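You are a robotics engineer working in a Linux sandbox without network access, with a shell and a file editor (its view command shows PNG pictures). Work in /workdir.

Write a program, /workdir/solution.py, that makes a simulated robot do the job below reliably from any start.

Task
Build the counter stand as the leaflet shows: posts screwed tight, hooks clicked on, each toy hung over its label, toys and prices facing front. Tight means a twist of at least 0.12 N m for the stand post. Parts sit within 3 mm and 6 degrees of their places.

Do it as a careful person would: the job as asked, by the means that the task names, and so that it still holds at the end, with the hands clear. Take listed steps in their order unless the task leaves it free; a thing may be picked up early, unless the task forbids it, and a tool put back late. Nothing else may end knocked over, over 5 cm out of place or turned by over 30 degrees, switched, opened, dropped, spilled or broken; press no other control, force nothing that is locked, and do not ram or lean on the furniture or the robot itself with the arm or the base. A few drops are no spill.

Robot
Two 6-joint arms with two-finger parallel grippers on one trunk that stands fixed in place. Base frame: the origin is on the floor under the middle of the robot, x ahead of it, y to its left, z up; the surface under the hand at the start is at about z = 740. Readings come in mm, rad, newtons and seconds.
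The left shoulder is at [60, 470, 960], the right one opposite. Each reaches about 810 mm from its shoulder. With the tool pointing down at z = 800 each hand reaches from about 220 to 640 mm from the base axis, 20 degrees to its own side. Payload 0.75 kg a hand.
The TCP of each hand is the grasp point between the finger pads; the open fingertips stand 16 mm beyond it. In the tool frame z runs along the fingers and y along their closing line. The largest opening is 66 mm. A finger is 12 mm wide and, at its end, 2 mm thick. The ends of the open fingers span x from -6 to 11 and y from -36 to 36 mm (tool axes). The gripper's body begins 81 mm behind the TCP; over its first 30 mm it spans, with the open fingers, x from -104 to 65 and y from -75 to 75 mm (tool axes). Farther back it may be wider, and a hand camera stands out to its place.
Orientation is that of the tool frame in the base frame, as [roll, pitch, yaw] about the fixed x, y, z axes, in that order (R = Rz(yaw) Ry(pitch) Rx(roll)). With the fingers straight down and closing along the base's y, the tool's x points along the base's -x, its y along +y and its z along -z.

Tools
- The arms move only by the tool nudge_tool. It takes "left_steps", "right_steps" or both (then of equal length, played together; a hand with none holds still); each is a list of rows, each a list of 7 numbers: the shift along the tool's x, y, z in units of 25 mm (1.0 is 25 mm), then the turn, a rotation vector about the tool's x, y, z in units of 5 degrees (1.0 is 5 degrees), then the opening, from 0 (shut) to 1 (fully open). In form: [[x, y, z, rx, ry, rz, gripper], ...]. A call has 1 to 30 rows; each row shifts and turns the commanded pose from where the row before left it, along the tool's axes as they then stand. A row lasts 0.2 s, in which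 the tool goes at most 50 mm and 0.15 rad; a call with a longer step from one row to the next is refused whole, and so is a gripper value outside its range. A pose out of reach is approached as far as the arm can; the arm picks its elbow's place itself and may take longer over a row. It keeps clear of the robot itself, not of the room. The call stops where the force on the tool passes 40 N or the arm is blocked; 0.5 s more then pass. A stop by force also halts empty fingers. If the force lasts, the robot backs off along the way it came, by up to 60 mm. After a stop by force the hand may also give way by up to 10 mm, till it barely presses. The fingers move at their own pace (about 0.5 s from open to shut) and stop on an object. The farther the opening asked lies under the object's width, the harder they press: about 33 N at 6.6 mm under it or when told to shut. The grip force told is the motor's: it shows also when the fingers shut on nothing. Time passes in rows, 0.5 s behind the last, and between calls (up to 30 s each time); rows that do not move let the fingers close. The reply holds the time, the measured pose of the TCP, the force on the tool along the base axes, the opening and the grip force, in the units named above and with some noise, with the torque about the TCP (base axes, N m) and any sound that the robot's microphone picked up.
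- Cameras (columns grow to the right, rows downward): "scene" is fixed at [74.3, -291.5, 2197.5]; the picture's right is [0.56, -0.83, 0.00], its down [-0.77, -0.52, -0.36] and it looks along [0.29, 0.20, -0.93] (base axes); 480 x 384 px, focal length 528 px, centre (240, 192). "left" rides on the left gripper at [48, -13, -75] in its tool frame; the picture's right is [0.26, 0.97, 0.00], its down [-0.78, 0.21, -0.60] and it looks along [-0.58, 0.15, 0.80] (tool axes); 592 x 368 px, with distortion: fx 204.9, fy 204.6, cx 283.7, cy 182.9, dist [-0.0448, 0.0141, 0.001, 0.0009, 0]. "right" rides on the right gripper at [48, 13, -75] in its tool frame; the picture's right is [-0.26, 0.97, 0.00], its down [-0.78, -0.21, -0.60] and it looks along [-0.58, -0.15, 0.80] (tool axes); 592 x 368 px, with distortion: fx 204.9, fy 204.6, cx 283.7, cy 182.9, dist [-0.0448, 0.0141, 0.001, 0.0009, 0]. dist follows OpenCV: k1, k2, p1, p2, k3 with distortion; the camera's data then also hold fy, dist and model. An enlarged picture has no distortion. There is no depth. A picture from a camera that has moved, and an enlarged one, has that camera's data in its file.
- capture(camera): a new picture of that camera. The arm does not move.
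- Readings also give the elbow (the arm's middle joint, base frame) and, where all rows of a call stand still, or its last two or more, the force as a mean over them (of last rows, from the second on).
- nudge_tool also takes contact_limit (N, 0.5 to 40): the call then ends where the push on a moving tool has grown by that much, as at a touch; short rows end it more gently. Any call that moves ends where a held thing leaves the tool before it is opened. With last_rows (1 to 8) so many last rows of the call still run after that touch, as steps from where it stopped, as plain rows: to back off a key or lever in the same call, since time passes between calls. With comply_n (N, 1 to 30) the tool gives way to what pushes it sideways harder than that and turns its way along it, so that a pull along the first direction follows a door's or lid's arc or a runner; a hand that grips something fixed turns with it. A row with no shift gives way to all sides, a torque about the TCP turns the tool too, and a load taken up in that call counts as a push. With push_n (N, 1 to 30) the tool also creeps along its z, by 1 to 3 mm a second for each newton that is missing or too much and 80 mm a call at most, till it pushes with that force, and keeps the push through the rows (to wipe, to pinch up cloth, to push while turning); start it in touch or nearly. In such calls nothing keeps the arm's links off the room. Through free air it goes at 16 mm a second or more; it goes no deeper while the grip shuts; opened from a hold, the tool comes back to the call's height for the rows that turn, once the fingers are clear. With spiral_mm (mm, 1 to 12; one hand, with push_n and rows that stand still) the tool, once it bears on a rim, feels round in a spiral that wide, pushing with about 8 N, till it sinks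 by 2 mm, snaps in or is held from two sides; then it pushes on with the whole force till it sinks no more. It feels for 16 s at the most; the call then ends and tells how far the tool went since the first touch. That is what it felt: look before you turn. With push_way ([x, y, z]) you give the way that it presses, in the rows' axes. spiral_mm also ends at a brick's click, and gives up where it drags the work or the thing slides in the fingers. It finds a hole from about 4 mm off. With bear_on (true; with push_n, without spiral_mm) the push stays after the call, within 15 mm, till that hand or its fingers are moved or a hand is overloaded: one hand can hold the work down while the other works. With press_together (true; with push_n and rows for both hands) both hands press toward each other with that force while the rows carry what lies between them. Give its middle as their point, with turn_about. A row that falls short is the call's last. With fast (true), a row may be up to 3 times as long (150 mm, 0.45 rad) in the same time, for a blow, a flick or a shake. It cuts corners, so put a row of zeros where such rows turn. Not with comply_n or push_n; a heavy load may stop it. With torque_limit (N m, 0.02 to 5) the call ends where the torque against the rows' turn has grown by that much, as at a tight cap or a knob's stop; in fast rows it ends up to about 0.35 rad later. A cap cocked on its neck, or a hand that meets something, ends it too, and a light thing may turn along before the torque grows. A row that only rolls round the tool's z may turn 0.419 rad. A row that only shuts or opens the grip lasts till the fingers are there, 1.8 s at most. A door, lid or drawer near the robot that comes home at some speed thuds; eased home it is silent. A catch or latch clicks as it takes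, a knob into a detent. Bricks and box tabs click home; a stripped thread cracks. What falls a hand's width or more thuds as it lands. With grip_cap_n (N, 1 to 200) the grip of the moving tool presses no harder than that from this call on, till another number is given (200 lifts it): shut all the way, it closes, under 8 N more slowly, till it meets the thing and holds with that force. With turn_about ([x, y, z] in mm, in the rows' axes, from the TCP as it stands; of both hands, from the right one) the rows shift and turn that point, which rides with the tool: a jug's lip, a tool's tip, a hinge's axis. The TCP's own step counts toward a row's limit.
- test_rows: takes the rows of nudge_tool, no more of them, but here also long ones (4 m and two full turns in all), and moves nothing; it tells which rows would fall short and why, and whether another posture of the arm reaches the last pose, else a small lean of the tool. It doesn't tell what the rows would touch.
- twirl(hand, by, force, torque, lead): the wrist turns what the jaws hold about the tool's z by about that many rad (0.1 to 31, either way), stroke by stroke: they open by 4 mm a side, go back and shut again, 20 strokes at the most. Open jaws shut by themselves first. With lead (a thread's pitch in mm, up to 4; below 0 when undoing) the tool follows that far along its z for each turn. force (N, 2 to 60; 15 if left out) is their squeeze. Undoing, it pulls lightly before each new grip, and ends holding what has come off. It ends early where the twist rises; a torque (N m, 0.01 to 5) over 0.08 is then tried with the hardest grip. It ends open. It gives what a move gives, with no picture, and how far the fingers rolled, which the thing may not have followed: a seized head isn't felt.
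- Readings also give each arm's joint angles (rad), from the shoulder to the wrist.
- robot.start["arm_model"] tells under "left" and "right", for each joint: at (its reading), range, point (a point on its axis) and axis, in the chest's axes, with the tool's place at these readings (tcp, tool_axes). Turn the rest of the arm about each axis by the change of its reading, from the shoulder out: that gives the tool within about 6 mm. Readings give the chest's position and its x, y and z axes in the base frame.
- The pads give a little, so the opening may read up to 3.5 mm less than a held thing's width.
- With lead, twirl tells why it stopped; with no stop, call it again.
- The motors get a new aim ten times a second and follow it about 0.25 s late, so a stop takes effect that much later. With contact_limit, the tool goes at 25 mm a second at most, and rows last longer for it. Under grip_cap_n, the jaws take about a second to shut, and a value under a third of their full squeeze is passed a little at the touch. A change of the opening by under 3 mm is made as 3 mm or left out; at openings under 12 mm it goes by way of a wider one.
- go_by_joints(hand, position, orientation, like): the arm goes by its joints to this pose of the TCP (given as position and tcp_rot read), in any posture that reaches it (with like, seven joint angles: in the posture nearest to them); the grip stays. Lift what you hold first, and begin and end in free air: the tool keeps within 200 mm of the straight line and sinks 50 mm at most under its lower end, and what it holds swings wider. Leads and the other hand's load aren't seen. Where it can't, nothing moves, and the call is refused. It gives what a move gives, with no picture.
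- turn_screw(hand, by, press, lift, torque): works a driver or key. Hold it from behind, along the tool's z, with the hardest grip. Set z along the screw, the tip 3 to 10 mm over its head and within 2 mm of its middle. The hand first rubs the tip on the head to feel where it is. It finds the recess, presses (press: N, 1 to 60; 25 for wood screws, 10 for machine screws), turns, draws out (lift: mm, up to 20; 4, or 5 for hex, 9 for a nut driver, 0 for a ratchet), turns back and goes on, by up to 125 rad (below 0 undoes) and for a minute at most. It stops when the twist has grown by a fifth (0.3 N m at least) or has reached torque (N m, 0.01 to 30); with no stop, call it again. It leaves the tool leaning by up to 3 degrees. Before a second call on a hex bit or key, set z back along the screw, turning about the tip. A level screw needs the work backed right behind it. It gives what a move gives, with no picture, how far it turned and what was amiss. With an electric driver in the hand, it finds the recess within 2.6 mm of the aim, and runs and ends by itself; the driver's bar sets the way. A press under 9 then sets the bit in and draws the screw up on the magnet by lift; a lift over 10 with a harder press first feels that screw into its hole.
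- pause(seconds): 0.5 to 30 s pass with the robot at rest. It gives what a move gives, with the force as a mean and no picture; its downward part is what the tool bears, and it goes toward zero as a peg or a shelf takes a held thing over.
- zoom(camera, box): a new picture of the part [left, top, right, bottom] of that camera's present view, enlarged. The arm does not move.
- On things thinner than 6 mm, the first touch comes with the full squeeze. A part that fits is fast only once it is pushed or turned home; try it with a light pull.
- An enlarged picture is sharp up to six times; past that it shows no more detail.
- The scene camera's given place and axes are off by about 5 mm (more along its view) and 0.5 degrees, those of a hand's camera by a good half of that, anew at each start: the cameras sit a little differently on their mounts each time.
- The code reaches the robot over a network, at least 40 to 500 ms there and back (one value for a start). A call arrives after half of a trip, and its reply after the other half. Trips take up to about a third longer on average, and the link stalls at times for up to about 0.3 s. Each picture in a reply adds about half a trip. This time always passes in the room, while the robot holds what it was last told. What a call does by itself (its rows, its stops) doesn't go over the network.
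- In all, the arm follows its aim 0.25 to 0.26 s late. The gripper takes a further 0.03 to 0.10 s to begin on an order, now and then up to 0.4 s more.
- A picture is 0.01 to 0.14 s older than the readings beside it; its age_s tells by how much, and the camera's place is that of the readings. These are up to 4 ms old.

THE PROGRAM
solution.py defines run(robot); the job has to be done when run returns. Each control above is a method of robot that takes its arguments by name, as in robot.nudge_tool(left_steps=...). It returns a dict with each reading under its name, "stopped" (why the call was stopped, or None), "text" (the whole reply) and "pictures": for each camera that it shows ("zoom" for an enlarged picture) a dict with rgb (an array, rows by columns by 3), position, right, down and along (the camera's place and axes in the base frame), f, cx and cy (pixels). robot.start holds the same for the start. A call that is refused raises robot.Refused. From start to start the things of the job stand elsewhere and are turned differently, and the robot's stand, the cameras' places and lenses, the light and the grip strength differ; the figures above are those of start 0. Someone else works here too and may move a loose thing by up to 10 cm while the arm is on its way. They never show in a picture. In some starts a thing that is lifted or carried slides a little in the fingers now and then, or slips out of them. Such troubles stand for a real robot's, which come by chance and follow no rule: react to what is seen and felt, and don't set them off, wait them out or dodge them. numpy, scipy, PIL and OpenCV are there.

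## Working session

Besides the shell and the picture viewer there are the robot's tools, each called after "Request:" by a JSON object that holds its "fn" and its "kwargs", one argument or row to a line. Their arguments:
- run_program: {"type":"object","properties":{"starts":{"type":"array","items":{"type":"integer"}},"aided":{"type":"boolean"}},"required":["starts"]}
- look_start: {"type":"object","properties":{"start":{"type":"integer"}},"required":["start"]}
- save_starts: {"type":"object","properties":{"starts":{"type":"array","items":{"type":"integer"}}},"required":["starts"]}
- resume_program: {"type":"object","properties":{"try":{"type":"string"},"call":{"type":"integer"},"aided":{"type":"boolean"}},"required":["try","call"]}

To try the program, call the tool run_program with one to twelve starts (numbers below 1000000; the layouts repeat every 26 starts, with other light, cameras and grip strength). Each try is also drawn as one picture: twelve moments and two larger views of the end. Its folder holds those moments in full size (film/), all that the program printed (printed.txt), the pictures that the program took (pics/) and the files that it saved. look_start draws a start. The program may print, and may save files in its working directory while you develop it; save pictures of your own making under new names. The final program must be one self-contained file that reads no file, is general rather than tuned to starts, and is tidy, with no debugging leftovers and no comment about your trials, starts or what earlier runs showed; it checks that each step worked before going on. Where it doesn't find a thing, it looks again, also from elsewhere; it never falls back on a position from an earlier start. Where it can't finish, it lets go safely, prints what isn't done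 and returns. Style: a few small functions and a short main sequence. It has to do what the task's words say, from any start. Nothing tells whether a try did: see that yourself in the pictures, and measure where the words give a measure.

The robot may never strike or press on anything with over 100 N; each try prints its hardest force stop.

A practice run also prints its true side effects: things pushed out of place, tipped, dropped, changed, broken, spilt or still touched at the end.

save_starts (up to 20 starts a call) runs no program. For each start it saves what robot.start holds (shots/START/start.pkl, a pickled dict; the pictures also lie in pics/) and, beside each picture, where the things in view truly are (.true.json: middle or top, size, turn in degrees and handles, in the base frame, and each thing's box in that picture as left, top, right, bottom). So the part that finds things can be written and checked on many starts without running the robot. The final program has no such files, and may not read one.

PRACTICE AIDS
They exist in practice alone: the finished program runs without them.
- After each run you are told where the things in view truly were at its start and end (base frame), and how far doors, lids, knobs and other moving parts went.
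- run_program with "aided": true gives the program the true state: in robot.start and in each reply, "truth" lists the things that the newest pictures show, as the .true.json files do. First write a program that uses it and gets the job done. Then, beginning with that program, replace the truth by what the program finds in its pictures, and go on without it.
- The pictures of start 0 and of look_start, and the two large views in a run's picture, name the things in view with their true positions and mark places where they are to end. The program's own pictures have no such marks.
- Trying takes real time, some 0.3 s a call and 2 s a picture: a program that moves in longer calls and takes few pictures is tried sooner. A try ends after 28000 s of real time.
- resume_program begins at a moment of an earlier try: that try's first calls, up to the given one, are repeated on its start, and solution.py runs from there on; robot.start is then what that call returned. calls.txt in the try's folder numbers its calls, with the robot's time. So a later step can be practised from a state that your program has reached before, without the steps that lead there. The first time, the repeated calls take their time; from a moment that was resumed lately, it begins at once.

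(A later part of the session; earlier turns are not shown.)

```bash
cd /workdir && cat src/00_head* src/10_* src/20_* src/30_*
```

```text
"""Builds the counter toy stand of the leaflet with two soft arms.

All places (the arms' links, the cameras, the parts) are frames of one Kalman filter, which is fed by fitting the
parts' known outlines to enlarged pictures. Each part is found, picked, handed over if need be, set into its place
and looked at again. Lengths are in mm and angles in rad; a part's front is its -y and its top its +z.
"""
import contextlib
import functools
import itertools
from dataclasses import dataclass

import cv2
import numpy as np
from numpy.lib.stride_tricks import sliding_window_view
from numpy.linalg import inv, norm
from scipy.optimize import linear_sum_assignment
from scipy.sparse.csgraph import dijkstra
from scipy.spatial import ConvexHull
from scipy.spatial.transform import Rotation

DEG = np.pi / 180
X, Y, Z = np.eye(3)
TABLE = 740.0
RANDOM = np.random.default_rng(0)


class Mishap(Exception):
    """A step did not go as it should."""


class NoWay(Mishap):
    """A move cannot be planned, so nothing has moved."""
# ------------------------------------------------------------------------------------------------------- geometry

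def unit(vector):
    vector = np.asarray(vector, float)
    return vector / (norm(vector, axis=-1, keepdims=True) + 1e-12)


def pose(place=(0, 0, 0), turn=(0, 0, 0)):
    """Rigid transform from a shift and a rotation vector. Like the functions below, it also takes stacks."""
    place, turn = np.broadcast_arrays(place, turn)
    result = np.zeros(place.shape[:-1] + (4, 4))
    result[..., :3, :3] = Rotation.from_rotvec(1.0 * turn.reshape(-1, 3)).as_matrix().reshape(place.shape + (3,))
    result[..., :3, 3], result[..., 3, 3] = place, 1
    return result


def facing(place, z, y):
    """The pose at `place` that has the given z axis, and its y axis as near to `y` as can be."""
    z, x = unit(z), unit(np.cross(y, z))
    top = np.stack(np.broadcast_arrays(x, np.cross(z, x), z, place), -1)
    return np.concatenate([top, 0 * top[..., :1, :] + [0, 0, 0, 1]], -2)


def screw(motion):
    """The pose that a twist (three shifts, three turns) leads to."""
    half = pose(turn=motion[..., 3:] / 2)
    return half @ pose(motion[..., :3], motion[..., 3:] / 2)


def turn_of(transform):
    return Rotation.from_matrix(transform[..., :3, :3]).as_rotvec()


def twist_of(transform):
    turn = turn_of(transform)
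    return np.concatenate([Rotation.from_rotvec(-turn / 2).apply(transform[..., :3, 3]), turn], -1)


def apply(transform, points):
    moved = np.atleast_2d(points) @ transform[..., :3, :3].swapaxes(-1, -2) + transform[..., None, :3, 3]
    return moved[..., 0, :] if np.ndim(points) == 1 else moved


def adjoint(transform):
    """The matrix that takes twists from the transform's inner axes to its outer ones."""
    x, y, z = transform[:3, 3]
    result = np.zeros((6, 6))
    result[:3, :3] = result[3:, 3:] = transform[:3, :3]
    result[:3, 3:] = np.array([[0, -z, y], [z, 0, -x], [-y, x, 0]]) @ transform[:3, :3]
    return result


def line(start, end, step):
    """Poses along the straight line from one pose to another, both included, about `step` mm apart."""
    shift, turn = end[:3, 3] - start[:3, 3], turn_of(inv(start) @ end)
    part = np.linspace(0, 1, 2 + int(max(norm(shift), 330 * norm(turn)) / step))[:, None]
    return pose(part * shift) @ start @ pose(turn=part * turn)


def scatter(shift, turn):
    """Covariance of a twist, from standard deviations in mm and in degrees."""
    return np.diag(np.r_[np.ones(3) * shift, np.ones(3) * turn * DEG] ** 2)
# --------------------------------------------------------------------------------------------------------- shapes

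PALE, WARM, ANY = (0.09, 0.58), (0.55, 9), (0.15, 9)


class Shape:
    """Convex solids with printed outlines (`marks`) on them. `clear` solids are in the way but don't show.

    `downs` are those of its directions that may point down while it rests on the table, and `tint` is the range
    in which its colour differs from the table's. In so many `turns` about its z it looks the same.
    """

    def __init__(self, solids, marks=(), clear=(), downs=(-Z,), tint=PALE, turns=1):
        hulls = [ConvexHull(corners) for corners in [*solids, *clear]]
        edges = [(hull.points[np.delete(corners, k)], hull.equations[[face, other], :3], number < len(solids))
                 for number, hull in enumerate(hulls) for face, corners in enumerate(hull.simplices)
                 for k, other in enumerate(hull.neighbors[face])
                 if other > face and hull.equations[face, :3] @ hull.equations[other, :3] < 0.9995]
        edges += [(corners[[k - 1, k]], [normal, normal / 2], True)
                  for corners, normal in marks for k in range(len(corners))]
        self.ends, self.normals, self.shows = (np.array(column) for column in zip(*edges))
        self.sharp = (self.normals[:, 0] * self.normals[:, 1]).sum(1) < 0.8
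        planes = [np.unique(hull.equations.round(4), axis=0) for hull in hulls]
        self.planes, self.opaque = np.vstack(planes), len(solids)
        self.first = np.cumsum([0] + [len(some) for some in planes[:-1]])
        self.low, self.high = self.ends.min((0, 1)), self.ends.max((0, 1))
        self.middle, self.radius = (self.low + self.high) / 2, norm(self.high - self.low) / 2
        self.turns = pose(turn=np.arange(turns)[:, None] * 2 * np.pi / turns * Z)
        self.tint, self.rests = tint, inv(facing(self.middle, -np.array(downs), [0.001, 1, 0.001]))
        self.rests[:, 2, 3] -= apply(self.rests, np.vstack(self.ends))[..., 2].min(1)

    def distance(self, points):
        """Lower bound of each point's distance from the shape, negative inside."""
        return np.maximum.reduceat(self.planes[:, :3] @ points.T + self.planes[:, 3:], self.first).min(0)

    def hides(self, points, eye, grown):
        """Which points the shape, grown by so many mm, hides from the eye."""
        slope = (eye - points) @ self.planes[:, :3].T + 1e-9
        cut = (grown - points @ self.planes[:, :3].T - self.planes[:, 3]) / slope
        enters = np.maximum.reduceat(np.where(slope < 0, cut, 0), self.first, 1).clip(0)
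        leaves = np.minimum.reduceat(np.where(slope > 0, cut, 1), self.first, 1).clip(None, 1)
        return (enters < leaves)[:, :self.opaque].any(1)

    def outline(self, eye, count):
        """Points spread evenly over the edges that the eye sees, and the edges' directions there."""
        faces = np.einsum("ijk,ik->ij", self.normals, eye - self.ends[:, 0]) > 0
        start, end = self.ends[self.shows & faces.any(1) & (self.sharp | ~faces.all(1))].swapaxes(0, 1)
        length = norm(unit(start - eye) - unit(end - eye), axis=1) + 1e-9
        total = np.cumsum(length)
        along = (np.arange(count) + 0.5) / count * total[-1]
        edge = np.searchsorted(total, along)
        points = start[edge] + (end - start)[edge] * ((total[edge] - along) / length[edge])[:, None]
        seen = ~self.hides(points, eye, -0.12)
        return points[seen], unit(end - start)[edge[seen]]

    def mismatch(self, one, other):
        """The angle between two poses, leaving out turns that make no difference."""
        return norm(turn_of(inv(one @ self.turns) @ other), axis=1).min()

    def balls(self, step):
        """Small balls (x, y, z, radius) that stand for the shape when it is carried past other things."""
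        edges = [np.linspace(start, end, 2 + int(2 * norm(end - start) / step)) for start, end in self.ends]
        grid = box(*(np.linspace(low, high, 3 + 2 * int((high - low) / step / 5))
                     for low, high in zip(self.low, self.high)))
        points = np.vstack([*edges, grid[self.distance(grid) < 0]])
        kept = np.unique((points / step).round(), axis=0, return_index=True)[1]
        return np.c_[points[kept], np.full(len(kept), step / 3)]


def box(xs, ys, zs):
    return np.array(list(itertools.product(xs, ys, zs)), float)


def both(value):
    return -value, value


def lathe(profile, x=0.0, y=0.0, sides=20):
    angles = np.arange(sides) * 2 * np.pi / sides
    return np.array([(x + r * np.cos(angle), y + r * np.sin(angle), z) for r, z in profile for angle in angles])


def prism(outline, axis, *levels):
    return np.vstack([np.insert(np.array(outline, float), axis, level, 1) for level in levels])


def rod(start, end, radius):
    way = np.subtract(end, start)
    return apply(facing(start, way, X), lathe([(radius, 0), (radius, norm(way))], sides=12))


def oblong(us, vs, radius=0.0):
    """Outline of a rectangle, with rounded corners if a radius is given."""
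    centres = box(np.subtract(us, both(radius)), np.subtract(vs, both(radius)), [0])[[3, 1, 0, 2], :2]
    return [centre + radius * np.array([np.cos(angle), np.sin(angle)]) for k, centre in enumerate(centres)
            for angle in (k + np.linspace(0, 1, 4 if radius else 1)) * np.pi / 2]


SLOTS = (-127.5, -42.5, 42.5, 127.5)
STUDS = both(172.0)
BASE = Shape([box(both(192), both(68), (0, 12)), *(lathe([(4, 11), (4, 24), (3, 25)], x, 42) for x in STUDS)],
             [(prism(oblong((x - 33, x + 33), (-60, -24)), 2, 12), Z) for x in SLOTS], tint=ANY)
POST = Shape([lathe([(14, 0), (14, 15.5), (10, 19)]), lathe([(10, 19), (10, 142)]),
              lathe([(6, 142), (6, 211), (3, 220)])], downs=[-Z, (1, 0, 0.03)], turns=18)
BAR = Shape([box(both(180), (-13.5, -10), (0, 22)), *(lathe([(10, 0), (10, 50)], x) for x in STUDS),
             *(prism([(x + s * 13.5, 22), (x + s * 16, 25), (x + s * 18, 25), (x + s * 19, 22)], 1, -13.5, -10)
               for x in SLOTS for s in both(1))],
            [*((lathe([(6.3, z)], x), way) for x in STUDS for z, way in ((0, -Z), (50, Z))),
             *((prism(oblong((x - 10.5, x + 10.5), (2, 18)), 1, -13.5), -Y) for x in SLOTS)], downs=[-Z, -Y, Y])
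HEADER = Shape([box(both(162), both(2), (0, 60)), *(lathe([(10, 0), (10, 29), (7, 32)], x) for x in STUDS)],
               downs=[-Z, (0, 1, 0.1)], tint=WARM, turns=2)
HOOK = Shape([prism([(-5.3, 3), (-2.3, 3), (-2.3, -17), (-4.7, -20), (-5.3, -20)], 0, -12, 12),
              prism([(5.3, 3), (2.3, 3), (2.3, -12), (4.7, -15), (5.3, -15)], 0, -12, 12),
              box(both(12), both(5.3), (0, 3)),
              rod((0, -5.3, -15.7), (0, -67.3, -15.7), 1.5), rod((0, -67.3, -15.7), (0, -76.3, -10.7), 1.5),
              rod((0, -4.3, -0.8), (0, -14.3, 11.8), 1.5), rod((0, -14.3, 11.8), (0, -80, 11.8), 1.5),
              prism([(-8, 9), (8, 9), (8, 24), (6, 28), (-6, 28), (-8, 24)], 1, -82.7, -80)],
             downs=[(0, -0.04, -1), (-1, -0.05, 0), (1, -0.05, 0), (0, 0.22, 1)])
CARD = Shape([prism(oblong(both(36), both(56), 5), 1, -0.8, 0.8)],
             [(prism(oblong(both(13), (38, 47), 3.4), 1, 0.8 * side), side * Y) for side in both(1)],
             [prism(oblong(both(23), (-42, 16), 9), 1, -21.2, -0.8)], [-Y, Y, -Z], ANY)
PRICE = Shape([box(both(26), both(5.5), (0, 26))], downs=[-Z, Y])
POST_RACK = Shape([box(both(65), both(30), (0, 14)), *(lathe([(4, 13), (4, 26)], x) for x in both(38))],
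                  tint=WARM, turns=2)
HOOK_RACK = Shape([box(both(92), both(37), (0, 8)), box(both(92), (20.3, 23.8), (7, 41.5))], tint=WARM)
CARD_RACK = Shape([box(both(86), both(49), (0, 10)),
                   *(box(both(86), (y + 1.3 * side, y + 7 * side), (9, 20)) for y in both(32) for side in both(1))],
                  tint=WARM, turns=2)
RACKS = POST_RACK, HOOK_RACK, CARD_RACK
STOWED = {(POST_RACK, POST): pose(box(both(38), [0], [14])),
          (HOOK_RACK, HOOK): pose(box((-69, -23, 23, 69), [22], [41.5]), 3 * DEG * X)}
EASEL = pose(2 * Z, -31 * DEG * X)
LEAFLET = Shape([prism([(0, 2), (200, 2), (155, 260)], 0, -211, 211)],
                [(apply(EASEL, prism(oblong((x, x + 80.8), zs), 1, 0)), -EASEL[:3, 1])
                 for x in (-202, -40.4, 121.2) for zs in ((7, 138), (138, 269))], tint=ANY)

FINGER_SECTIONS = [(15, (-1, 8.5), (-0.5, 1.4)), (-28, (-16, 18), (3, 19.3)), (-47, (-33, 25), (3.6, 23)),
                   (-80, (-25, 17), (4, 23))]
FINGERS = [Shape([np.vstack([box(xs, side * np.array(ys), [z]) for z, xs, ys in pair])
                  for pair in itertools.pairwise(FINGER_SECTIONS)]) for side in both(1)]
FINGERTIPS = Shape([np.vstack([box(xs, side * (33 + np.array(ys)), [z]) for z, xs, ys in FINGER_SECTIONS[:2]])
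                    for side in both(1)])
KNUCKLES = Shape([box((-33, 25), (36 * side, 56 * side), (-80, -28)) for side in both(1)])
PALM = Shape([box((-32, 22), both(75), (-105, -78)), box((20, 65), both(27), (-115, -71)),
              box((-104, -30), both(25), (-135, -92)), box((-40, 22), both(27), (-215, -100))])
FOREARM = Shape([box(both(25), both(32), (-320, 15))])
UPPER_ARM = Shape([box(both(25), both(35), (-20, 320)), box((0, 85), both(35), (275, 325))])
TRUNK = [Shape([box((-500, 178), both(620), (760, 836))]), Shape([box((-245, -165), both(45), (830, 1700))]),
         *(Shape([box((-60, 140), (y - 85, y + 85), (830, 990))]) for y in both(470))]
UNEXPLORED = Shape([], clear=[box((180, 1000), both(900), (600, TABLE))])
TABLE_TOP = Shape([box((-500, 1500), both(1500), (600, TABLE))])
WALLS = [Shape([box((915, 1500), both(1500), (600, 1800))]), Shape([box((100, 1500), (-1500, -630), (600, 1800))])]
# ----------------------------------------------------------------------------------------- where things are believed

class Belief:
    """One Kalman filter over the small errors of all frames."""

    def __init__(self):
        self.frames, self.cov = [], np.zeros((0, 0))

    def update(self, jacobian, weight, pull):
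        """Takes in a measurement of `jacobian @ errors`, given as an information matrix and vector."""
        shared = self.cov @ jacobian.T
        gain = shared @ inv(np.eye(6) + weight @ jacobian @ shared)
        self.cov -= gain @ weight @ shared.T
        self.cov = (self.cov + self.cov.T) / 2
        for frame, step in zip(self.frames, screw((gain @ pull).reshape(-1, 6))):
            frame.local = frame.local @ step


class Frame:
    """A pose that hangs on a parent frame (None: the room) by an uncertain transform and a known joint."""

    def __init__(self, belief, parent, local, cov):
        self.belief, self.parent, self.local, self.joint = belief, parent, local, np.eye(4)
        self.rows = slice(len(belief.cov), len(belief.cov) + 6)
        belief.frames.append(self)
        belief.cov = np.pad(belief.cov, (0, 6))
        self.loosen(cov)

    @property
    def pose(self):
        return (self.parent.pose @ self.local if self.parent else self.local) @ self.joint

    def jacobian(self):
        result = self.parent.jacobian() if self.parent else np.zeros((6, len(self.belief.cov)))
        result[:, self.rows] = adjoint(self.pose @ self.joint.T)
        return result

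    def seen_from(self, other):
        """The pose in the other frame, its covariance in its own axes, and its Jacobian by all errors."""
        own = self.pose
        jacobian = adjoint(inv(own)) @ (self.jacobian() - (other.jacobian() if other else 0))
        return inv(other.pose) @ own if other else own, jacobian @ self.belief.cov @ jacobian.T, jacobian

    def loosen(self, cov, axes=None):
        """Adds uncertainty, given in the frame's own axes or in those of a pose in the room."""
        change = np.eye(6) if axes is None else adjoint(inv(self.pose) @ axes)
        self.belief.cov[self.rows, self.rows] += change @ cov @ change.T

    def fade(self, kept):
        self.belief.cov[self.rows] *= kept
        self.belief.cov[:, self.rows] *= kept

    def put(self, parent, local, cov, axes=None):
        """Forgets all about this frame and starts anew."""
        self.parent, self.local = parent, local
        self.fade(0)
        self.loosen(cov, axes)

    def relabel(self, turn):
        """Turns the frame's own axes."""
        change, cov, self.local = adjoint(inv(turn)), self.belief.cov, self.local @ turn
        cov[self.rows] = change @ cov[self.rows]
        cov[:, self.rows] = cov[:, self.rows] @ change.T

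    def hang_on(self, parent):
        """Makes the frame move with another one from now on."""
        self.local, cov, jacobian = self.seen_from(parent)
        self.parent, shared = parent, jacobian @ self.belief.cov
        shared[:, self.rows] = cov
        self.belief.cov[self.rows], self.belief.cov[:, self.rows] = shared, shared.T


class Body(Frame):
    """A thing on the table. It counts as an obstacle only while it is `known` where it is."""
    propped, looks = 0.0, np.zeros((4, 1))

    def __init__(self, belief, name, shape):
        super().__init__(belief, None, np.eye(4), scatter(0, 0))
        self.name, self.shape, self.known = name, shape, False

    @property
    def middle(self):
        return apply(self.pose, self.shape.middle)

    def read_print(self, picture, placed, screens):
        """Takes in what is printed on the body, where that matters."""

    def doubt(self, placed, eye):
        """Covariance, in its own axes, of a pose at which the body was glimpsed resting on the table."""
        middle, slant = apply(placed, self.shape.middle), self.propped / self.shape.radius / DEG
        cov = scatter((4, 4, 0.1), (slant + 0.03, slant + 0.03, 4 / self.shape.radius / DEG))
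        cov[:3, :3] += np.outer(unit(eye - middle), unit(eye - middle)) * self.propped ** 2
        change = adjoint(inv(placed) @ pose(middle))
        return change @ cov @ change.T
```

```bash
cd /workdir && cat src/40_* src/45_*
```

```text
# ------------------------------------------------------------------------------------- fitting outlines to pictures

DIRECTIONS = 8
LIGHT = ((np.arange(256) / 255) ** 2.2).astype("f4")


def camera_pose(data):
    left, _, right = np.linalg.svd(np.array([data["right"], data["down"], data["along"]]).T)
    return np.r_[np.c_[left @ right, data["position"]], [[0, 0, 0, 1]]]


def edge_maps(rgb):
    """For each of some directions, how surely (0 to 255) an edge runs that way near each pixel."""
    tone = cv2.GaussianBlur(np.sqrt(rgb.astype("f4") + 10) * 20, (0, 0), 0.9)
    dx, dy = cv2.Sobel(tone, -1, 1, 0, scale=1 / 8), cv2.Sobel(tone, -1, 0, 1, scale=1 / 8)
    xx, xy, yy = (cv2.transform(product, np.ones((1, 3))) for product in (dx * dx, dx * dy, dy * dy))
    sure, maps = 255 * (xx + yy) / (xx + yy + 9), []
    for angle in np.arange(DIRECTIONS, dtype="f4") * np.pi / DIRECTIONS:
        share = (xx * np.sin(angle) ** 2 - xy * np.sin(2 * angle) + yy * np.cos(angle) ** 2) / (xx + yy + 1e-3)
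        response = (sure * np.square(np.square(share))).astype("u1")
        maps.append(cv2.GaussianBlur(cv2.dilate(response, np.ones((3, 3), "u1")), (0, 0), 1))
    return np.array(maps)


def windows_on(maps, reach):
    """For each pixel of the edge maps, and for some beyond their border, the square that reaches so far round it."""
    side = 2 * reach + 1
    return sliding_window_view(np.pad(maps, [(0, 0), (side, side), (side, side)], "edge"), (side, side), axis=(1, 2))


@dataclass
class Fit:
    """A pose in the camera, the share of the outline that shows there, and the pose's information matrix."""
    pose: np.ndarray
    share: float
    weight: np.ndarray
    surprise: float
    merit: float


class Picture:
    """An enlarged picture, which is free of distortion."""

    def __init__(self, data):
        self.rgb, self.focal, self.centre = data["rgb"], data["f"], np.array([data["cx"], data["cy"]]) - 0.5
        self.size = np.array(self.rgb.shape[1::-1])
        self.light, self.maps = cv2.GaussianBlur(LIGHT[self.rgb], (0, 0), 0.6), {}

    def project(self, points):
        return points[..., :2] / points[..., 2:].clip(1) * self.focal + self.centre

    def holds(self, points):
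        pixels = self.project(points)
        return (points[:, 2] > 35) & (pixels > 3).all(1) & (pixels < self.size - 4).all(1)

    def light_at(self, pixels):
        return cv2.remap(self.light, pixels.astype("f4"), None, cv2.INTER_CUBIC, borderMode=cv2.BORDER_REPLICATE)

    def flow(self, placed, points):
        """How the pixels of a body's points move with a twist of the body."""
        seen = apply(placed, points)
        shift = (placed[:2, :3] - (seen[:, :2] / seen[:, 2:])[..., None] * placed[2, :3]) / seen[:, 2:, None]
        return self.focal * np.concatenate([shift, np.cross(points[:, None], shift)], -1)

    def outline(self, shape, placed, screens, count):
        """At most `count` points of a shape's outline that lie in the picture and behind none of the screens."""
        points, ways = shape.outline(inv(placed)[:3, 3], 4 * count)
        kept = np.flatnonzero(self.holds(apply(placed, points)))
        kept = kept[::1 + len(kept) // (2 * count)]
        kept = kept[~hidden(apply(placed, points[kept]), np.zeros(3), screens)]
        kept = kept[np.linspace(0, len(kept) - 1, min(count, len(kept))).astype(int)]
        return points[kept], ways[kept]

    def nearest_edges(self, pixels, normals, reach):
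        """How far along each normal the likeliest edge lies, and how sure (0 to 1) it is."""
        offsets = np.arange(-reach - 1, reach + 1.1, 0.5)
        lanes = [self.light_at((pixels + side * normals[:, ::-1] * [1, -1])[:, None]
                               + normals[:, None] * offsets[:, None]) for side in (-1.5, 0, 1.5)]
        light = sum(lanes) / 3
        slope = norm(light[:, 2:] - light[:, :-2], axis=2)
        before, peak, after = slope[:, :-2], slope[:, 1:-1], slope[:, 2:]
        across = peak - norm(lanes[2] - lanes[0], axis=2)[:, 2:-2] / 3
        contrast = across.clip(0) * 116 / (light[:, 2:-2].mean(2).clip(0) + 0.003) ** 0.545
        sure = ((peak > before) & (peak >= after) & (contrast > 2.5)) * contrast / (contrast + 12)
        best = np.arange(len(pixels)), (sure * np.exp(-(offsets[2:-2] / reach) ** 2)).argmax(1)
        exact = offsets[2:-2] + ((before - after) / np.minimum(before + after - 2 * peak, -1e-6)).clip(-1, 1) / 4
        return exact[best], sure[best]

    def edges(self, scale):
        if scale not in self.maps:
            small = cv2.resize(self.rgb, None, fx=1 / scale, fy=1 / scale, interpolation=cv2.INTER_AREA)
            self.maps[scale] = edge_maps(small)
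        return self.maps[scale]

    def directions(self, placed, points, ways):
        x, y = (self.project(apply(placed, points + ways)) - self.project(apply(placed, points))).T
        return np.rint(np.arctan2(y, x) * DIRECTIONS / np.pi).astype(int) % DIRECTIONS

    def slide(self, windows, scale, placed, *probes):
        """The best (score, pose) that comes of sliding a body about; each probe is some of its points and their maps."""
        scores, reach, placed = 1.0, windows.shape[-1] // 2, placed.copy()
        for points, maps in probes:
            cells = ((self.project(apply(placed, points)) + 0.5) // scale).astype(int) + reach + 1
            columns, rows = cells.clip(0, np.subtract(windows.shape[2:0:-1], 1)).T
            scores *= windows[maps, rows, columns].sum(0, dtype="u2") / np.float32(255 * len(points) + 1)
        _, score, _, spot = cv2.minMaxLoc(scores)
        placed[:2, 3] += (np.array(spot) - reach) * scale * apply(placed, probes[0][0])[:, 2].mean() / self.focal
        return score, placed

    def search(self, shape, placed, cov, screens, count):
        """Tries poses round the given one, each at all shifts near by. Returns (score, pose) of the best few."""
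        points, ways = self.outline(shape, placed, screens, 100)
        if len(points) < 15:
            return []
        flow = self.flow(placed, points)
        warp = flow - flow.mean(0)
        wander = 2 * np.sqrt(np.linalg.eigvalsh(flow.mean(0) @ cov @ flow.mean(0).T)[-1]) + 3
        scale = int(np.clip(max(np.sqrt((warp @ cov * warp).sum() / len(warp)) / 3, wander / 16) + 0.5, 1, 6))
        windows = windows_on(self.edges(scale), min(int(wander / scale) + 1, 24))
        draws = RANDOM.multivariate_normal(np.zeros(6), cov, count, check_valid="ignore")
        tried = placed @ screw(draws * np.linspace(0, 2, count)[:, None] ** 0.5)
        results = [self.slide(windows, scale, trial, (points, self.directions(trial, points, ways))) for trial in tried]
        return self.distinct(results, points, 2 * scale)

    def distinct(self, results, points, apart):
        """The best three of some (score, pose) whose points lie so many pixels apart."""
        results = sorted(results, key=lambda result: -result[0])
        pixels, kept = [self.project(apply(placed, points)) for _, placed in results], []
        for k, (score, _) in enumerate(results):
            if len(kept) < 3 and score > 0.85 * results[0][0] and all(
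                    norm(pixels[k] - pixels[other], axis=1).mean() > apart for other in kept):
                kept.append(k)
        return [results[k] for k in kept]

    def refine(self, shape, placed, expected, cov, screens):
        """Pulls an outline that lies nearly right onto the picture's edges."""
        points, ways = self.outline(shape, placed, screens, 220)
        if len(points) < 25:
            return Fit(placed, 0, 0 * cov, 0, -1)
        stiffness, scale = inv(cov), self.focal / apply(placed, points)[:, 2].mean()
        blur = np.hypot(0.4, 0.15 * scale)
        for reach in (5, 4, 3, 2, 2):
            pixels = self.project(apply(placed, points))
            normals = unit(self.project(apply(placed, points + 0.1 * ways)) - pixels)[:, ::-1] * [1, -1]
            offsets, sure = self.nearest_edges(pixels, normals, reach)
            flow = np.einsum("ij,ijk->ik", normals, self.flow(placed, points))
            error, left = twist_of(inv(expected) @ placed), offsets
            for _ in range(4):
                trust = sure / (1 + (left / max(reach / 3, blur)) ** 2) * 30 / len(points) / blur ** 2
                weight = flow.T * trust @ flow
                step = np.linalg.solve(weight + stiffness, flow.T @ (trust * offsets) - stiffness @ error)
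                left = offsets - flow @ step
            placed = placed @ screw(step)
        error = twist_of(inv(expected) @ placed)
        share = np.mean(np.minimum(3 * sure, 1) / (1 + (left / (2 * blur)) ** 4))
        gaps, surprise = norm(np.diff(pixels, axis=0), axis=1), error @ stiffness @ error
        length = gaps.clip(0, 3 * np.median(gaps)).sum() / (6 * shape.radius * scale)
        return Fit(placed, share, weight, surprise, (share - 0.25) * length - 0.012 * surprise)

    def fit(self, shape, expected, cov, screens):
        """The likeliest pose of a shape, given where it is expected in the camera and how surely."""
        found, corners = [(0, expected)], box(*zip(shape.low, shape.high))
        flow = self.flow(expected, corners[apply(expected, corners)[:, 2] > 35])
        warp = flow - flow.sum(0) / max(len(flow), 1)
        rounds = 1 + np.digitize((warp @ cov * warp).sum() / 8, [4 ** 2, 14 ** 2, 50 ** 2])
        for k in range(rounds):
            found = self.distinct([result for _, placed in found for result in
                                   self.search(shape, placed, cov / 8 ** k, screens, 30 if k else 30 * rounds)],
                                  corners, 3)
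        fits = [self.refine(shape, placed, expected, cov, screens) for _, placed in found + [(0, expected)]]
        return max(fits, key=lambda fit: fit.merit)


def hidden(points, eye, screens, grown=0.8):
    """Which points lie behind one of the screens (shape, pose) for the eye."""
    result = np.zeros(len(points), bool)
    rays = unit(points - eye)
    for shape, placed in screens:
        middle = apply(placed, shape.middle) - eye
        near = ~result & (middle @ middle - (rays @ middle).clip(0) ** 2 < (shape.radius + grown) ** 2)
        if near.any():
            back = inv(placed)
            result[near] = shape.hides(apply(back, points[near]), apply(back, eye), grown)
    return result
# ------------------------------------------------------------------------------------------- reading what is printed

TOYS = [("MONKEY", 25, 27), ("BOUNCY BALLS", 27.5, 107), ("SPIN TOPS", 26.5, 58), ("LITTLE FISH", 26.5, 170)]


def ink_of(shape, *lines):
    """The ink on a shape's broad face, at 2 pixels a mm. Each line is (words, left, right, top, bottom)."""
    face = np.zeros((2 * (shape.high - shape.low))[::-2].round().astype(int), "f4")
    for words, *bounds in lines:
        ink = cv2.putText(np.zeros((90, 700), "u1"), words, (10, 65), cv2.FONT_HERSHEY_SIMPLEX, 2, 255, 7)
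        x, y, width, height = cv2.boundingRect(ink)
        left, right, top, bottom = np.rint(np.multiply(bounds, [2, 2, -2, -2]) + 2 * shape.high[[0, 0, 2, 2]]).astype(int)
        face[top:bottom, left:right] = cv2.resize(ink[y:y + height, x:x + width], (right - left, bottom - top),
                                                  interpolation=cv2.INTER_AREA)
    return cv2.GaussianBlur(face, (0, 0), 1.2)


def face_in(picture, shape, placed, screens):
    """A straight view of the broad face that a shape turns to the camera, and a mask of what shows of it."""
    xs, zs = (np.arange(shape.high[k] - 0.25, shape.low[k], -0.5) for k in (0, 2))
    side = np.sign(inv(placed)[1, 3])
    points = apply(placed, box(zs, [side * shape.high[1]], side * xs)[:, ::-1])
    shows = (picture.holds(points) & ~hidden(points, np.zeros(3), screens, 2)).reshape(len(zs), -1)
    pixels = picture.project(points).astype("f4").reshape(len(zs), -1, 2)
    return cv2.remap(picture.rgb, pixels, None, cv2.INTER_CUBIC), np.pad(shows[6:-6, 6:-6], 6)


def agreement(rgb, shows, ink):
    """How well (-1 to 1) the fine dark strokes on a face agree with the ink that is expected there."""
    grey = rgb[..., 1].astype("f4") + 5
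    dark = cv2.GaussianBlur(1 - grey / cv2.morphologyEx(grey, cv2.MORPH_CLOSE, np.ones((11, 11))), (0, 0), 1)
    return unit(dark[shows] - dark[shows].mean()) @ unit(ink[shows] - ink[shows].mean()) if shows.sum() > 150 else 0


CARD_INKS = [ink_of(CARD, (title, -26.5, 26.5, 33.5, bottom), ("I" * 24, -15.5, 17, -16.5, -31), ("3+", -29, -20.5, -38.5, -47.5))
             for title, bottom, _ in TOYS]
PRICE_INK = ink_of(PRICE, ("9", -17.5, -8.5, 16.5, 6.5), ("90", -7, 2, 12.5, 7))


def read_card(rgb, shows, front):
    """How much a face looks like each toy's card: the front by its colour, the back by its title and bar code."""
    if front:
        hue, saturation, _ = cv2.cvtColor(rgb, cv2.COLOR_RGB2HSV)[shows].T.astype(int)
        return np.array([np.sum((abs(hue - toy[2]) < 8) & (saturation > 85)) for toy in TOYS]) / (len(hue) + 200) - 0.1
    rows = np.arange(len(rgb))[:, None]
    return np.array([agreement(rgb, shows & (rows > 46) & (rows < 57), ink) + agreement(rgb, shows & (rows > 130), ink)
                     for ink in CARD_INKS]) / 2


def read_price(rgb, shows, front):
    """How much a face looks like a price holder's printed front, or like its blank back."""
    printed = agreement(rgb, shows, PRICE_INK)
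    return np.array([printed if front else 0.7 - max(printed, 0.35)])
```

```bash
cd /workdir && cat src/50_*
```

```text
# ------------------------------------------------------------------------------------------------------- the arms

AXES = [2, 1, 1, 2, 1, 2]
LINKS = pose([(0, 0, 0), (0, 0, 0), (59.55, 0, 300), (0, 0, 300), (0, 0, 0), (0, 0, 0), (0, 0, 199.7)])
SPINS = np.pad(np.cross(np.eye(3), np.eye(3)[AXES, None]), [(0, 0), (0, 1), (0, 1)])
LOWEST, HIGHEST = np.array([-2.4, -1.5, 0.55, -3.0, 0.22, -3.0]), np.array([2.4, 1.2, 2.85, 3.0, 2.15, 3.0])
STIFFNESS = np.array([43, 265, 227, 78, 37, 10.4]) * 1000
WEIGHTS = [(1, 7.8, (20, 0, 200)), (2, 4.9, (0, 0, 100)), (3, 3.9, (0, 0, -50)), (5, 6.9, (-9, 0, 91))]
CAMERA_PLACES = {"left": (48.2, -13.0, -74.8), "right": (48.05, 12.55, -75.4)}
WOBBLE = scatter(0.45, 0.08)
WIDEST = 66.0


def bends(joints):
    joints = joints[..., None, None]
    return np.eye(4) + np.sin(joints) * SPINS + (1 - np.cos(joints)) * (SPINS @ SPINS)


def chain(links, joints):
    """The poses of the six links and of the tool."""
    turns, poses = bends(joints), [np.eye(4)]
    for k in range(6):
        poses.append(poses[-1] @ links[k] @ turns[..., k, :, :])
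    return poses[1:] + [poses[-1] @ links[6]]


def joints_for(tool):
    """Joint angles of an ideal arm, elbow up and wrist bent forward, for a tool pose given from its shoulder."""
    x, y, z = np.moveaxis(tool[..., :3, 3] - LINKS[6, 2, 3] * tool[..., :3, 2], -1, 0)
    upper, fore, crook = norm(LINKS[2, :3, 3]), LINKS[3, 2, 3], np.arctan2(LINKS[2, 0, 3], LINKS[2, 2, 3])
    elbow = np.arccos(np.clip((x * x + y * y + z * z - upper ** 2 - fore ** 2) / (2 * upper * fore), -1, 1))
    lean = np.arctan2(np.hypot(x, y), z) - np.arctan2(fore * np.sin(elbow), upper + fore * np.cos(elbow))
    joints = np.stack([np.arctan2(y, x), lean - crook, elbow + crook, 0 * x, 0 * x, 0 * x], -1)
    rest = chain(LINKS, joints)[2][..., :3, :3].swapaxes(-1, -2) @ tool[..., :3, :3]
    joints[..., 3] = np.arctan2(rest[..., 1, 2], rest[..., 0, 2])
    joints[..., 4] = np.arccos(rest[..., 2, 2].clip(-1, 1))
    joints[..., 5] = np.arctan2(rest[..., 2, 1], -rest[..., 2, 0])
    return joints


def levers(links, point):
    """The joints' torques for a unit force at a point and for a unit torque."""
    axes = np.stack([link[..., :3, axis] for link, axis in zip(links, AXES)], -2)
    return np.cross(axes, point[..., None, :] - np.stack([link[..., :3, 3] for link in links[:6]], -2)), axes


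def leeway(joints):
    return np.minimum(joints - LOWEST, HIGHEST - joints).min(-1)


def finger_balls():
    depths, *sides = np.array([(-z, *xs, *ys) for z, xs, ys in FINGER_SECTIONS]).T
    balls, z = [], 14.0
    while z > -75:
        left, right, inner, outer = (np.interp(-z, depths, side) for side in sides)
        r = (outer - inner) / 2
        balls += [(x, inner + r, z, r)
                  for x in np.linspace(left + 0.7 * r, right - 0.7 * r, 2 + int((right - left) / (2 * r + 3)))]
        z -= r + 2
    return np.vstack([balls, np.multiply(balls, [1, -1, 1, 1])])


FINGER_BALLS = finger_balls()
PALM_BALLS = np.array([*((x, y, -92, 19) for x in (-18, 8) for y in range(-63, 64, 21)),
                       *((x, y, z, 20) for x, z in [(51, -85), (45, -105), (-90, -106), (-90, -122), (-60, -108)]
                         for y in both(13)), *((-8, 0, z, 40) for z in (-125, -160, -200))], float)


def hand_balls(width):
    fingers = FINGER_BALLS + np.sign(FINGER_BALLS) * [0, 0.5, 0, 0] * np.asarray(width)[..., None, None]
    return np.concatenate([fingers, 0 * fingers[..., :1, :] + PALM_BALLS], -2)


def hand_shapes(tool, width):
    return [(PALM, tool)] + [(finger, tool @ pose(y * Y)) for finger, y in zip(FINGERS, both(width / 2))]


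def moved(transform, balls):
    centres = apply(transform, balls[..., :3])
    return np.concatenate([centres, 0 * centres[..., :1] + balls[..., 3:]], -1)


def clearance(balls, obstacles, enough=30.0):
    """For each set of balls, its least distance from the obstacles (shape, pose), but no more than `enough`."""
    flat = balls.reshape(-1, 4)
    gaps, columns = np.full(len(flat), enough), flat.T.copy()
    reach = columns[3] + enough
    for shape, placed in obstacles:
        axes = placed[:3, :3]
        middle, half = axes @ shape.middle + placed[:3, 3], abs(axes) @ (shape.high - shape.middle)
        near = np.flatnonzero(abs(columns[2] - middle[2]) < reach + half[2])
        for k in (1, 0):
            near = near[abs(columns[k, near] - middle[k]) < reach[near] + half[k]]
        if len(near):
            found = shape.distance((flat[near, :3] - placed[:3, 3]) @ axes) - flat[near, 3]
            gaps[near] = np.minimum(gaps[near], found)
    return gaps.reshape(balls.shape[:-1]).min(-1)


class Camera(Frame):
    def __init__(self, belief, name, data, arm=None):
        self.name, self.arm, self.told = name, arm, camera_pose(data)
        self.focal, self.centre = data["f"], np.array([data["cx"], data["cy"]])
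        self.size = np.array(data["rgb"].shape[1::-1])
        if arm:
            self.told = pose(CAMERA_PLACES[name], turn_of(inv(arm.tool.pose) @ self.told))
        super().__init__(belief, arm and arm.tool, self.told, scatter(2.5, 0.3) if arm else scatter((5, 5, 10), 0.5))

    def covers(self, point):
        x, y, z = apply(inv(self.pose), point)
        return (np.abs([x, y]) * self.focal < 0.65 * self.size * z).all()


class Arm:
    """An arm whose true geometry is learnt from pictures, and whose sag and stiction are learnt as it moves."""

    def __init__(self, world, side):
        self.world, self.side, self.sign = world, side, 1 if side == "left" else -1
        self.shoulder = pose((60, 470 * self.sign, 960))
        self.links = [Frame(world.belief, None, self.shoulder, scatter(7, (0.4, 0.4, 1)))]
        for link, axis, offset in zip(LINKS[1:], AXES[1:], (0.7, 0.7, 3, 3, 3)):
            cov = scatter(1, 0.2 + offset * np.eye(3)[axis])
            self.links.append(Frame(world.belief, self.links[-1], link, cov))
        self.tool = Frame(world.belief, self.links[-1], LINKS[6], WOBBLE)
        self.tips = Body(world.belief, "fingertips", FINGERTIPS)
        self.tips.put(self.tool, np.eye(4), scatter(0.1, 0.2))
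        self.read(world.robot.start)
        self.camera = Camera(world.belief, side, world.robot.start["pictures"][side], self)
        self.aim, self.astray, self.goal = self.reading, True, self.joints
        self.opening, self.held = WIDEST, None
        self.give = np.array([[0, -1.5, -1, 0, 0, 0], [0, -2.4, -2.7, -13, -7, 0], [4.5, 11, 6.7, 2, 2, 5]]).T / 1000
        self.give_cov = np.eye(3) * (abs(self.give[:, None]) / 4 + [0.002, 0, 0]) ** 2

    def read(self, reply):
        turn = Rotation.from_euler("xyz", reply[self.side + "_tcp_rot"]).as_rotvec()
        self.reading, self.width = pose(reply[self.side + "_position"], turn), reply[self.side + "_width"]
        self.moment, self.squeeze = reply[self.side + "_moment"], reply[self.side + "_gripper_force"]
        self.force = np.array(reply[self.side + "_wrist_force"])  # DEV
        self.bend_to(self.reading)

    def bend_to(self, reading):
        self.joints = joints_for(inv(self.shoulder) @ reading)
        for link, bend in zip(self.links, bends(self.joints)):
            link.joint = bend

    @property
    def other(self):
        return next(arm for arm in self.world.arms if arm is not self)

    def poses(self, joints):
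        return chain([frame.local for frame in (*self.links, self.tool)], joints)

    def solve(self, tool):
        """Joint angles for true tool poses; those out of reach come out with no leeway."""
        back = inv(self.links[0].local)
        joints = ideal = joints_for(back @ tool)
        for _ in range(3):
            joints = (joints + ideal - joints_for(back @ self.poses(joints)[6]) + np.pi) % (2 * np.pi) - np.pi
        return np.where(leeway(ideal)[..., None] > -0.12, joints, ideal)

    def shapes(self, joints=None, width=None):
        links = self.poses(self.joints if joints is None else joints)
        hand = hand_shapes(links[6], self.width if width is None else width)
        return [(UPPER_ARM, links[1]), (FOREARM, links[3])] + hand

    def room(self, joints, obstacles, width=None, load=None):
        """How far the arm, and the balls of a load in its tool, stay from the obstacles and from the arm itself."""
        links = self.poses(joints)
        hand = moved(links[6], hand_balls(self.width if width is None else width))
        if load is not None:
            hand = np.concatenate([moved(links[6], load), hand], -2)
        fore = moved(links[3], np.array([(0, 0, z, 40) for z in range(-300, 0, 50)]))
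        inside = (hand[..., :-3, :3] - links[3][..., None, :3, 3]) @ links[3][..., :3, :3] - FOREARM.middle
        own = (abs(inside) - FOREARM.high + FOREARM.middle).max(-1) - hand[..., :-3, 3] + 20
        return np.minimum(clearance(np.concatenate([hand, fore], -2), obstacles), own.min(-1))

    def effort(self, steps, obstacles, widths, least=0.8):
        """How awkward it is for the tool to pass through these poses in turn; infinite where it cannot."""
        joints = self.solve(np.array(steps))
        ease, swing = leeway(joints).min(0), abs(np.diff(joints, axis=0)).max((0, -1))
        able, gaps = (ease > 0) & (swing < 0.9), np.zeros(ease.shape)
        if able.any():
            gaps[able] = self.room(joints[:, able], obstacles, np.broadcast_to(widths, able.shape)[able]).min(0)
        return np.where(gaps > least, 3 * np.exp(-ease.clip(0) / 0.2) + swing + 4 * np.exp((least - gaps) / 3), np.inf)

    def load(self):
        return moved(self.held.local, self.held.kind.balls) if self.held else None

    def give_terms(self, joints, ways):
        links = chain(LINKS, joints)
        gravity = sum(-weight * levers(links, apply(links[k], point))[0][..., 2] * (np.arange(6) <= k)
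                      for k, weight, point in WEIGHTS) / 1000
        return np.stack(np.broadcast_arrays(1.0, gravity, ways), -1)

    def command(self, joints, ways=0.0):
        """What the motors have to be told for joints that move these ways to get to these angles."""
        return joints + (self.give * self.give_terms(joints, ways)).sum(-1)

    def play(self, commands, **options):
        aims = [self.aim]
        for aim in self.shoulder @ chain(LINKS, commands)[6]:
            aims.extend(line(aims[-1], aim, 49)[1:])
        steps = inv(aims[:-1]) @ np.array(aims[1:])
        rows = np.c_[steps[:, :3, 3] / 25, turn_of(steps) / (5 * DEG), np.full(len(steps), self.opening / WIDEST)]
        for some in np.array_split(rows, 1 + (len(rows) - 1) // 30):
            self.send(some.tolist(), **options)
        self.aim = aims[-1]

    def send(self, rows, **options):
        reply = self.world.call("nudge_tool", **{self.side + "_steps": rows}, **options)
        if reply["stopped"]:
            self.aim, self.astray, self.goal = self.reading, True, self.joints
            raise Mishap(reply["stopped"])

    def grip(self, opening, **options):
        self.opening = float(np.clip(opening, 0, WIDEST))
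        self.send([[0.0] * 6 + [self.opening / WIDEST]], **options)

    def open_to(self, opening):
        if abs(opening - self.opening) > 1:
            self.grip(opening)

    def follow(self, path, pace=40.0, push=0.0, free=True, **options):
        """Goes along a path of joint angles at `pace` mm a row. `push` is added to the motors' aims at its end."""
        path = np.vstack([np.linspace(a, b, 16) for a, b in itertools.pairwise(path)])
        tools = chain(LINKS, path)[6]
        steps = twist_of(inv(tools[:-1]) @ tools[1:])
        lengths = np.max([norm(steps[:, :3], axis=1), 330 * norm(steps[:, 3:], axis=1),
                          200 * abs(np.diff(path, axis=0)).max(1)], 0) + 1e-6
        gone = np.cumsum(lengths) - lengths / 2
        rows = np.r_[0, np.cumsum(lengths / np.minimum(pace, 10 + np.minimum(gone, gone[-1] - gone)))]
        times = np.linspace(0, rows[-1], 2 + int(rows[-1]))
        joints = np.array([np.interp(times, rows, column) for column in path.T]).T
        ways = np.tanh(np.diff(joints, axis=0) / 0.0003)
        commands = self.command(np.vstack([joints, joints[[-1] * 3]]), np.vstack([ways[0], ways, ways[[-1, -1]], 0 * ways[0]]))
        commands[-4:] += push
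        self.play(commands, **options)
        self.goal = joints[-1]
        self.arrive(norm(joints[-1] - joints[0]), ways[-1], free)

    def arrive(self, distance, ways, free):
        """Forgets what held only for the last posture, and learns from where the joints came to rest."""
        kept = np.exp(-distance / 0.8)
        self.tool.local = LINKS[6] @ screw(kept * twist_of(inv(LINKS[6]) @ self.tool.local))
        self.tool.fade(kept)
        self.tool.loosen((1 - kept ** 2) * WOBBLE)
        self.give_cov[:, 0, 0] += (1 - kept ** 2) * 0.0015 ** 2 + 0.0004 ** 2
        if free:
            terms = self.give_terms(self.goal, ways)
            shared = (self.give_cov @ terms[..., None])[..., 0]
            gain = shared * (abs(ways) > 0.8)[:, None] / ((shared * terms).sum(1) + 0.0025 ** 2)[:, None]
            self.give += gain * (self.goal - self.joints).clip(-0.02, 0.02)[:, None]
            self.give_cov -= gain[..., None] * shared[:, None]

    def glide(self, tool, pace=12.0, **options):
        """Moves the tool along a straight line."""
        path = self.solve(line(self.tool.pose, tool, 10))
        if leeway(path).min() < -0.03 or abs(np.diff(path, axis=0)).max() > 0.5:
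            raise NoWay(f"the {self.side} arm cannot follow a straight line here")
        self.follow(path, pace, **options)

    def settle(self, tool, point=(0, 0, 0), within=1.2):
        """Brings the tool, in free air, to a pose near by, until the given point of it is there."""
        for _ in range(5):
            miss = inv(tool) @ self.tool.pose
            if norm(apply(miss, point) - point, axis=-1).max() < within and norm(turn_of(miss)) < within / 120:
                return
            self.glide(tool)
            within *= 1.1

    def route(self, goal):
        """A short clear path of joint angles to the goal, found on a road map that grows as needed."""
        obstacles, load = self.world.obstacles(self), self.load()
        ends = np.array([self.joints, goal])
        tools, gaps = self.poses(ends)[6], self.room(ends, obstacles, load=load)

        def is_clear(joints):
            away = norm(self.poses(joints)[6][:, None, :3, 3] - tools[:, :3, 3], axis=2)
            needed = np.minimum(np.minimum(gaps - 1, 0.7 * gaps) + 0.2 * (away - 30).clip(0), 25).min(1)
            return self.room(joints, obstacles, load=load) > needed

        nodes, checked = ends, {}
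        for spread in (0, 0.5, 1, 1, 1.5, 2, 3):
            shifts = RANDOM.normal(0, 50 * spread, (10, 1, 3)) + np.linspace(40, 220, 10)[:, None, None] * Z
            between = ends[0] + RANDOM.random((12, 1)) * (ends[1] - ends[0]) - [0, 0.4 * spread, 0, 0, 0, 0]
            lifted = pose(shifts[::1 if spread else 3]) @ tools
            new = np.vstack([self.solve(np.vstack([*lifted, tools @ pose((-25 - 25 * spread) * Z)])),
                             between + RANDOM.normal(0, 0.3 * spread, between.shape)][:2 if spread else 1])
            new = new[leeway(new) > 0]
            nodes = np.vstack([nodes, new[is_clear(new)]]) if len(new) else nodes
            lengths = norm((nodes[:, None] - nodes) * [600, 600, 450, 200, 250, 150], axis=2) + 30
            for _ in range(60):
                for edge in [edge for edge in checked if not checked[edge]]:
                    lengths[edge] = lengths[edge[::-1]] = 0
                before, way = dijkstra(lengths, indices=1, return_predecessors=True)[1], [0]
                while before[way[-1]] >= 0:
                    way.append(before[way[-1]])
                if len(way) == 1:
                    break
                for a, b in itertools.pairwise(way):
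                    if (a, b) not in checked:
                        checked[a, b] = is_clear(np.linspace(nodes[a], nodes[b], int(lengths[a, b] / 22) + 3)).all()
                    if not checked[a, b]:
                        break
                else:
                    return nodes[way]
        raise NoWay(f"no clear way for the {self.side} arm")

    def park(self):
        goal = self.solve(facing((40, 250 * self.sign, 1120), -Z, self.sign * X))
        if abs(goal - self.joints).max() > 0.1:
            self.travel(goal)

    def travel(self, goal):
        """Goes through free air to the given joint angles."""
        if self.astray:
            command = self.command(self.joints)
            self.aim, self.astray = self.shoulder @ chain(LINKS, command)[6], False
            like = np.insert(command * np.where(np.equal(AXES, 2), -self.sign, 1), 2, 0)
            self.world.call("go_by_joints", hand=self.side, position=self.aim[:3, 3].tolist(), like=like.tolist(),
                            orientation=Rotation.from_matrix(self.aim[:3, :3]).as_euler("xyz").tolist())
        self.follow(self.route(goal))
```

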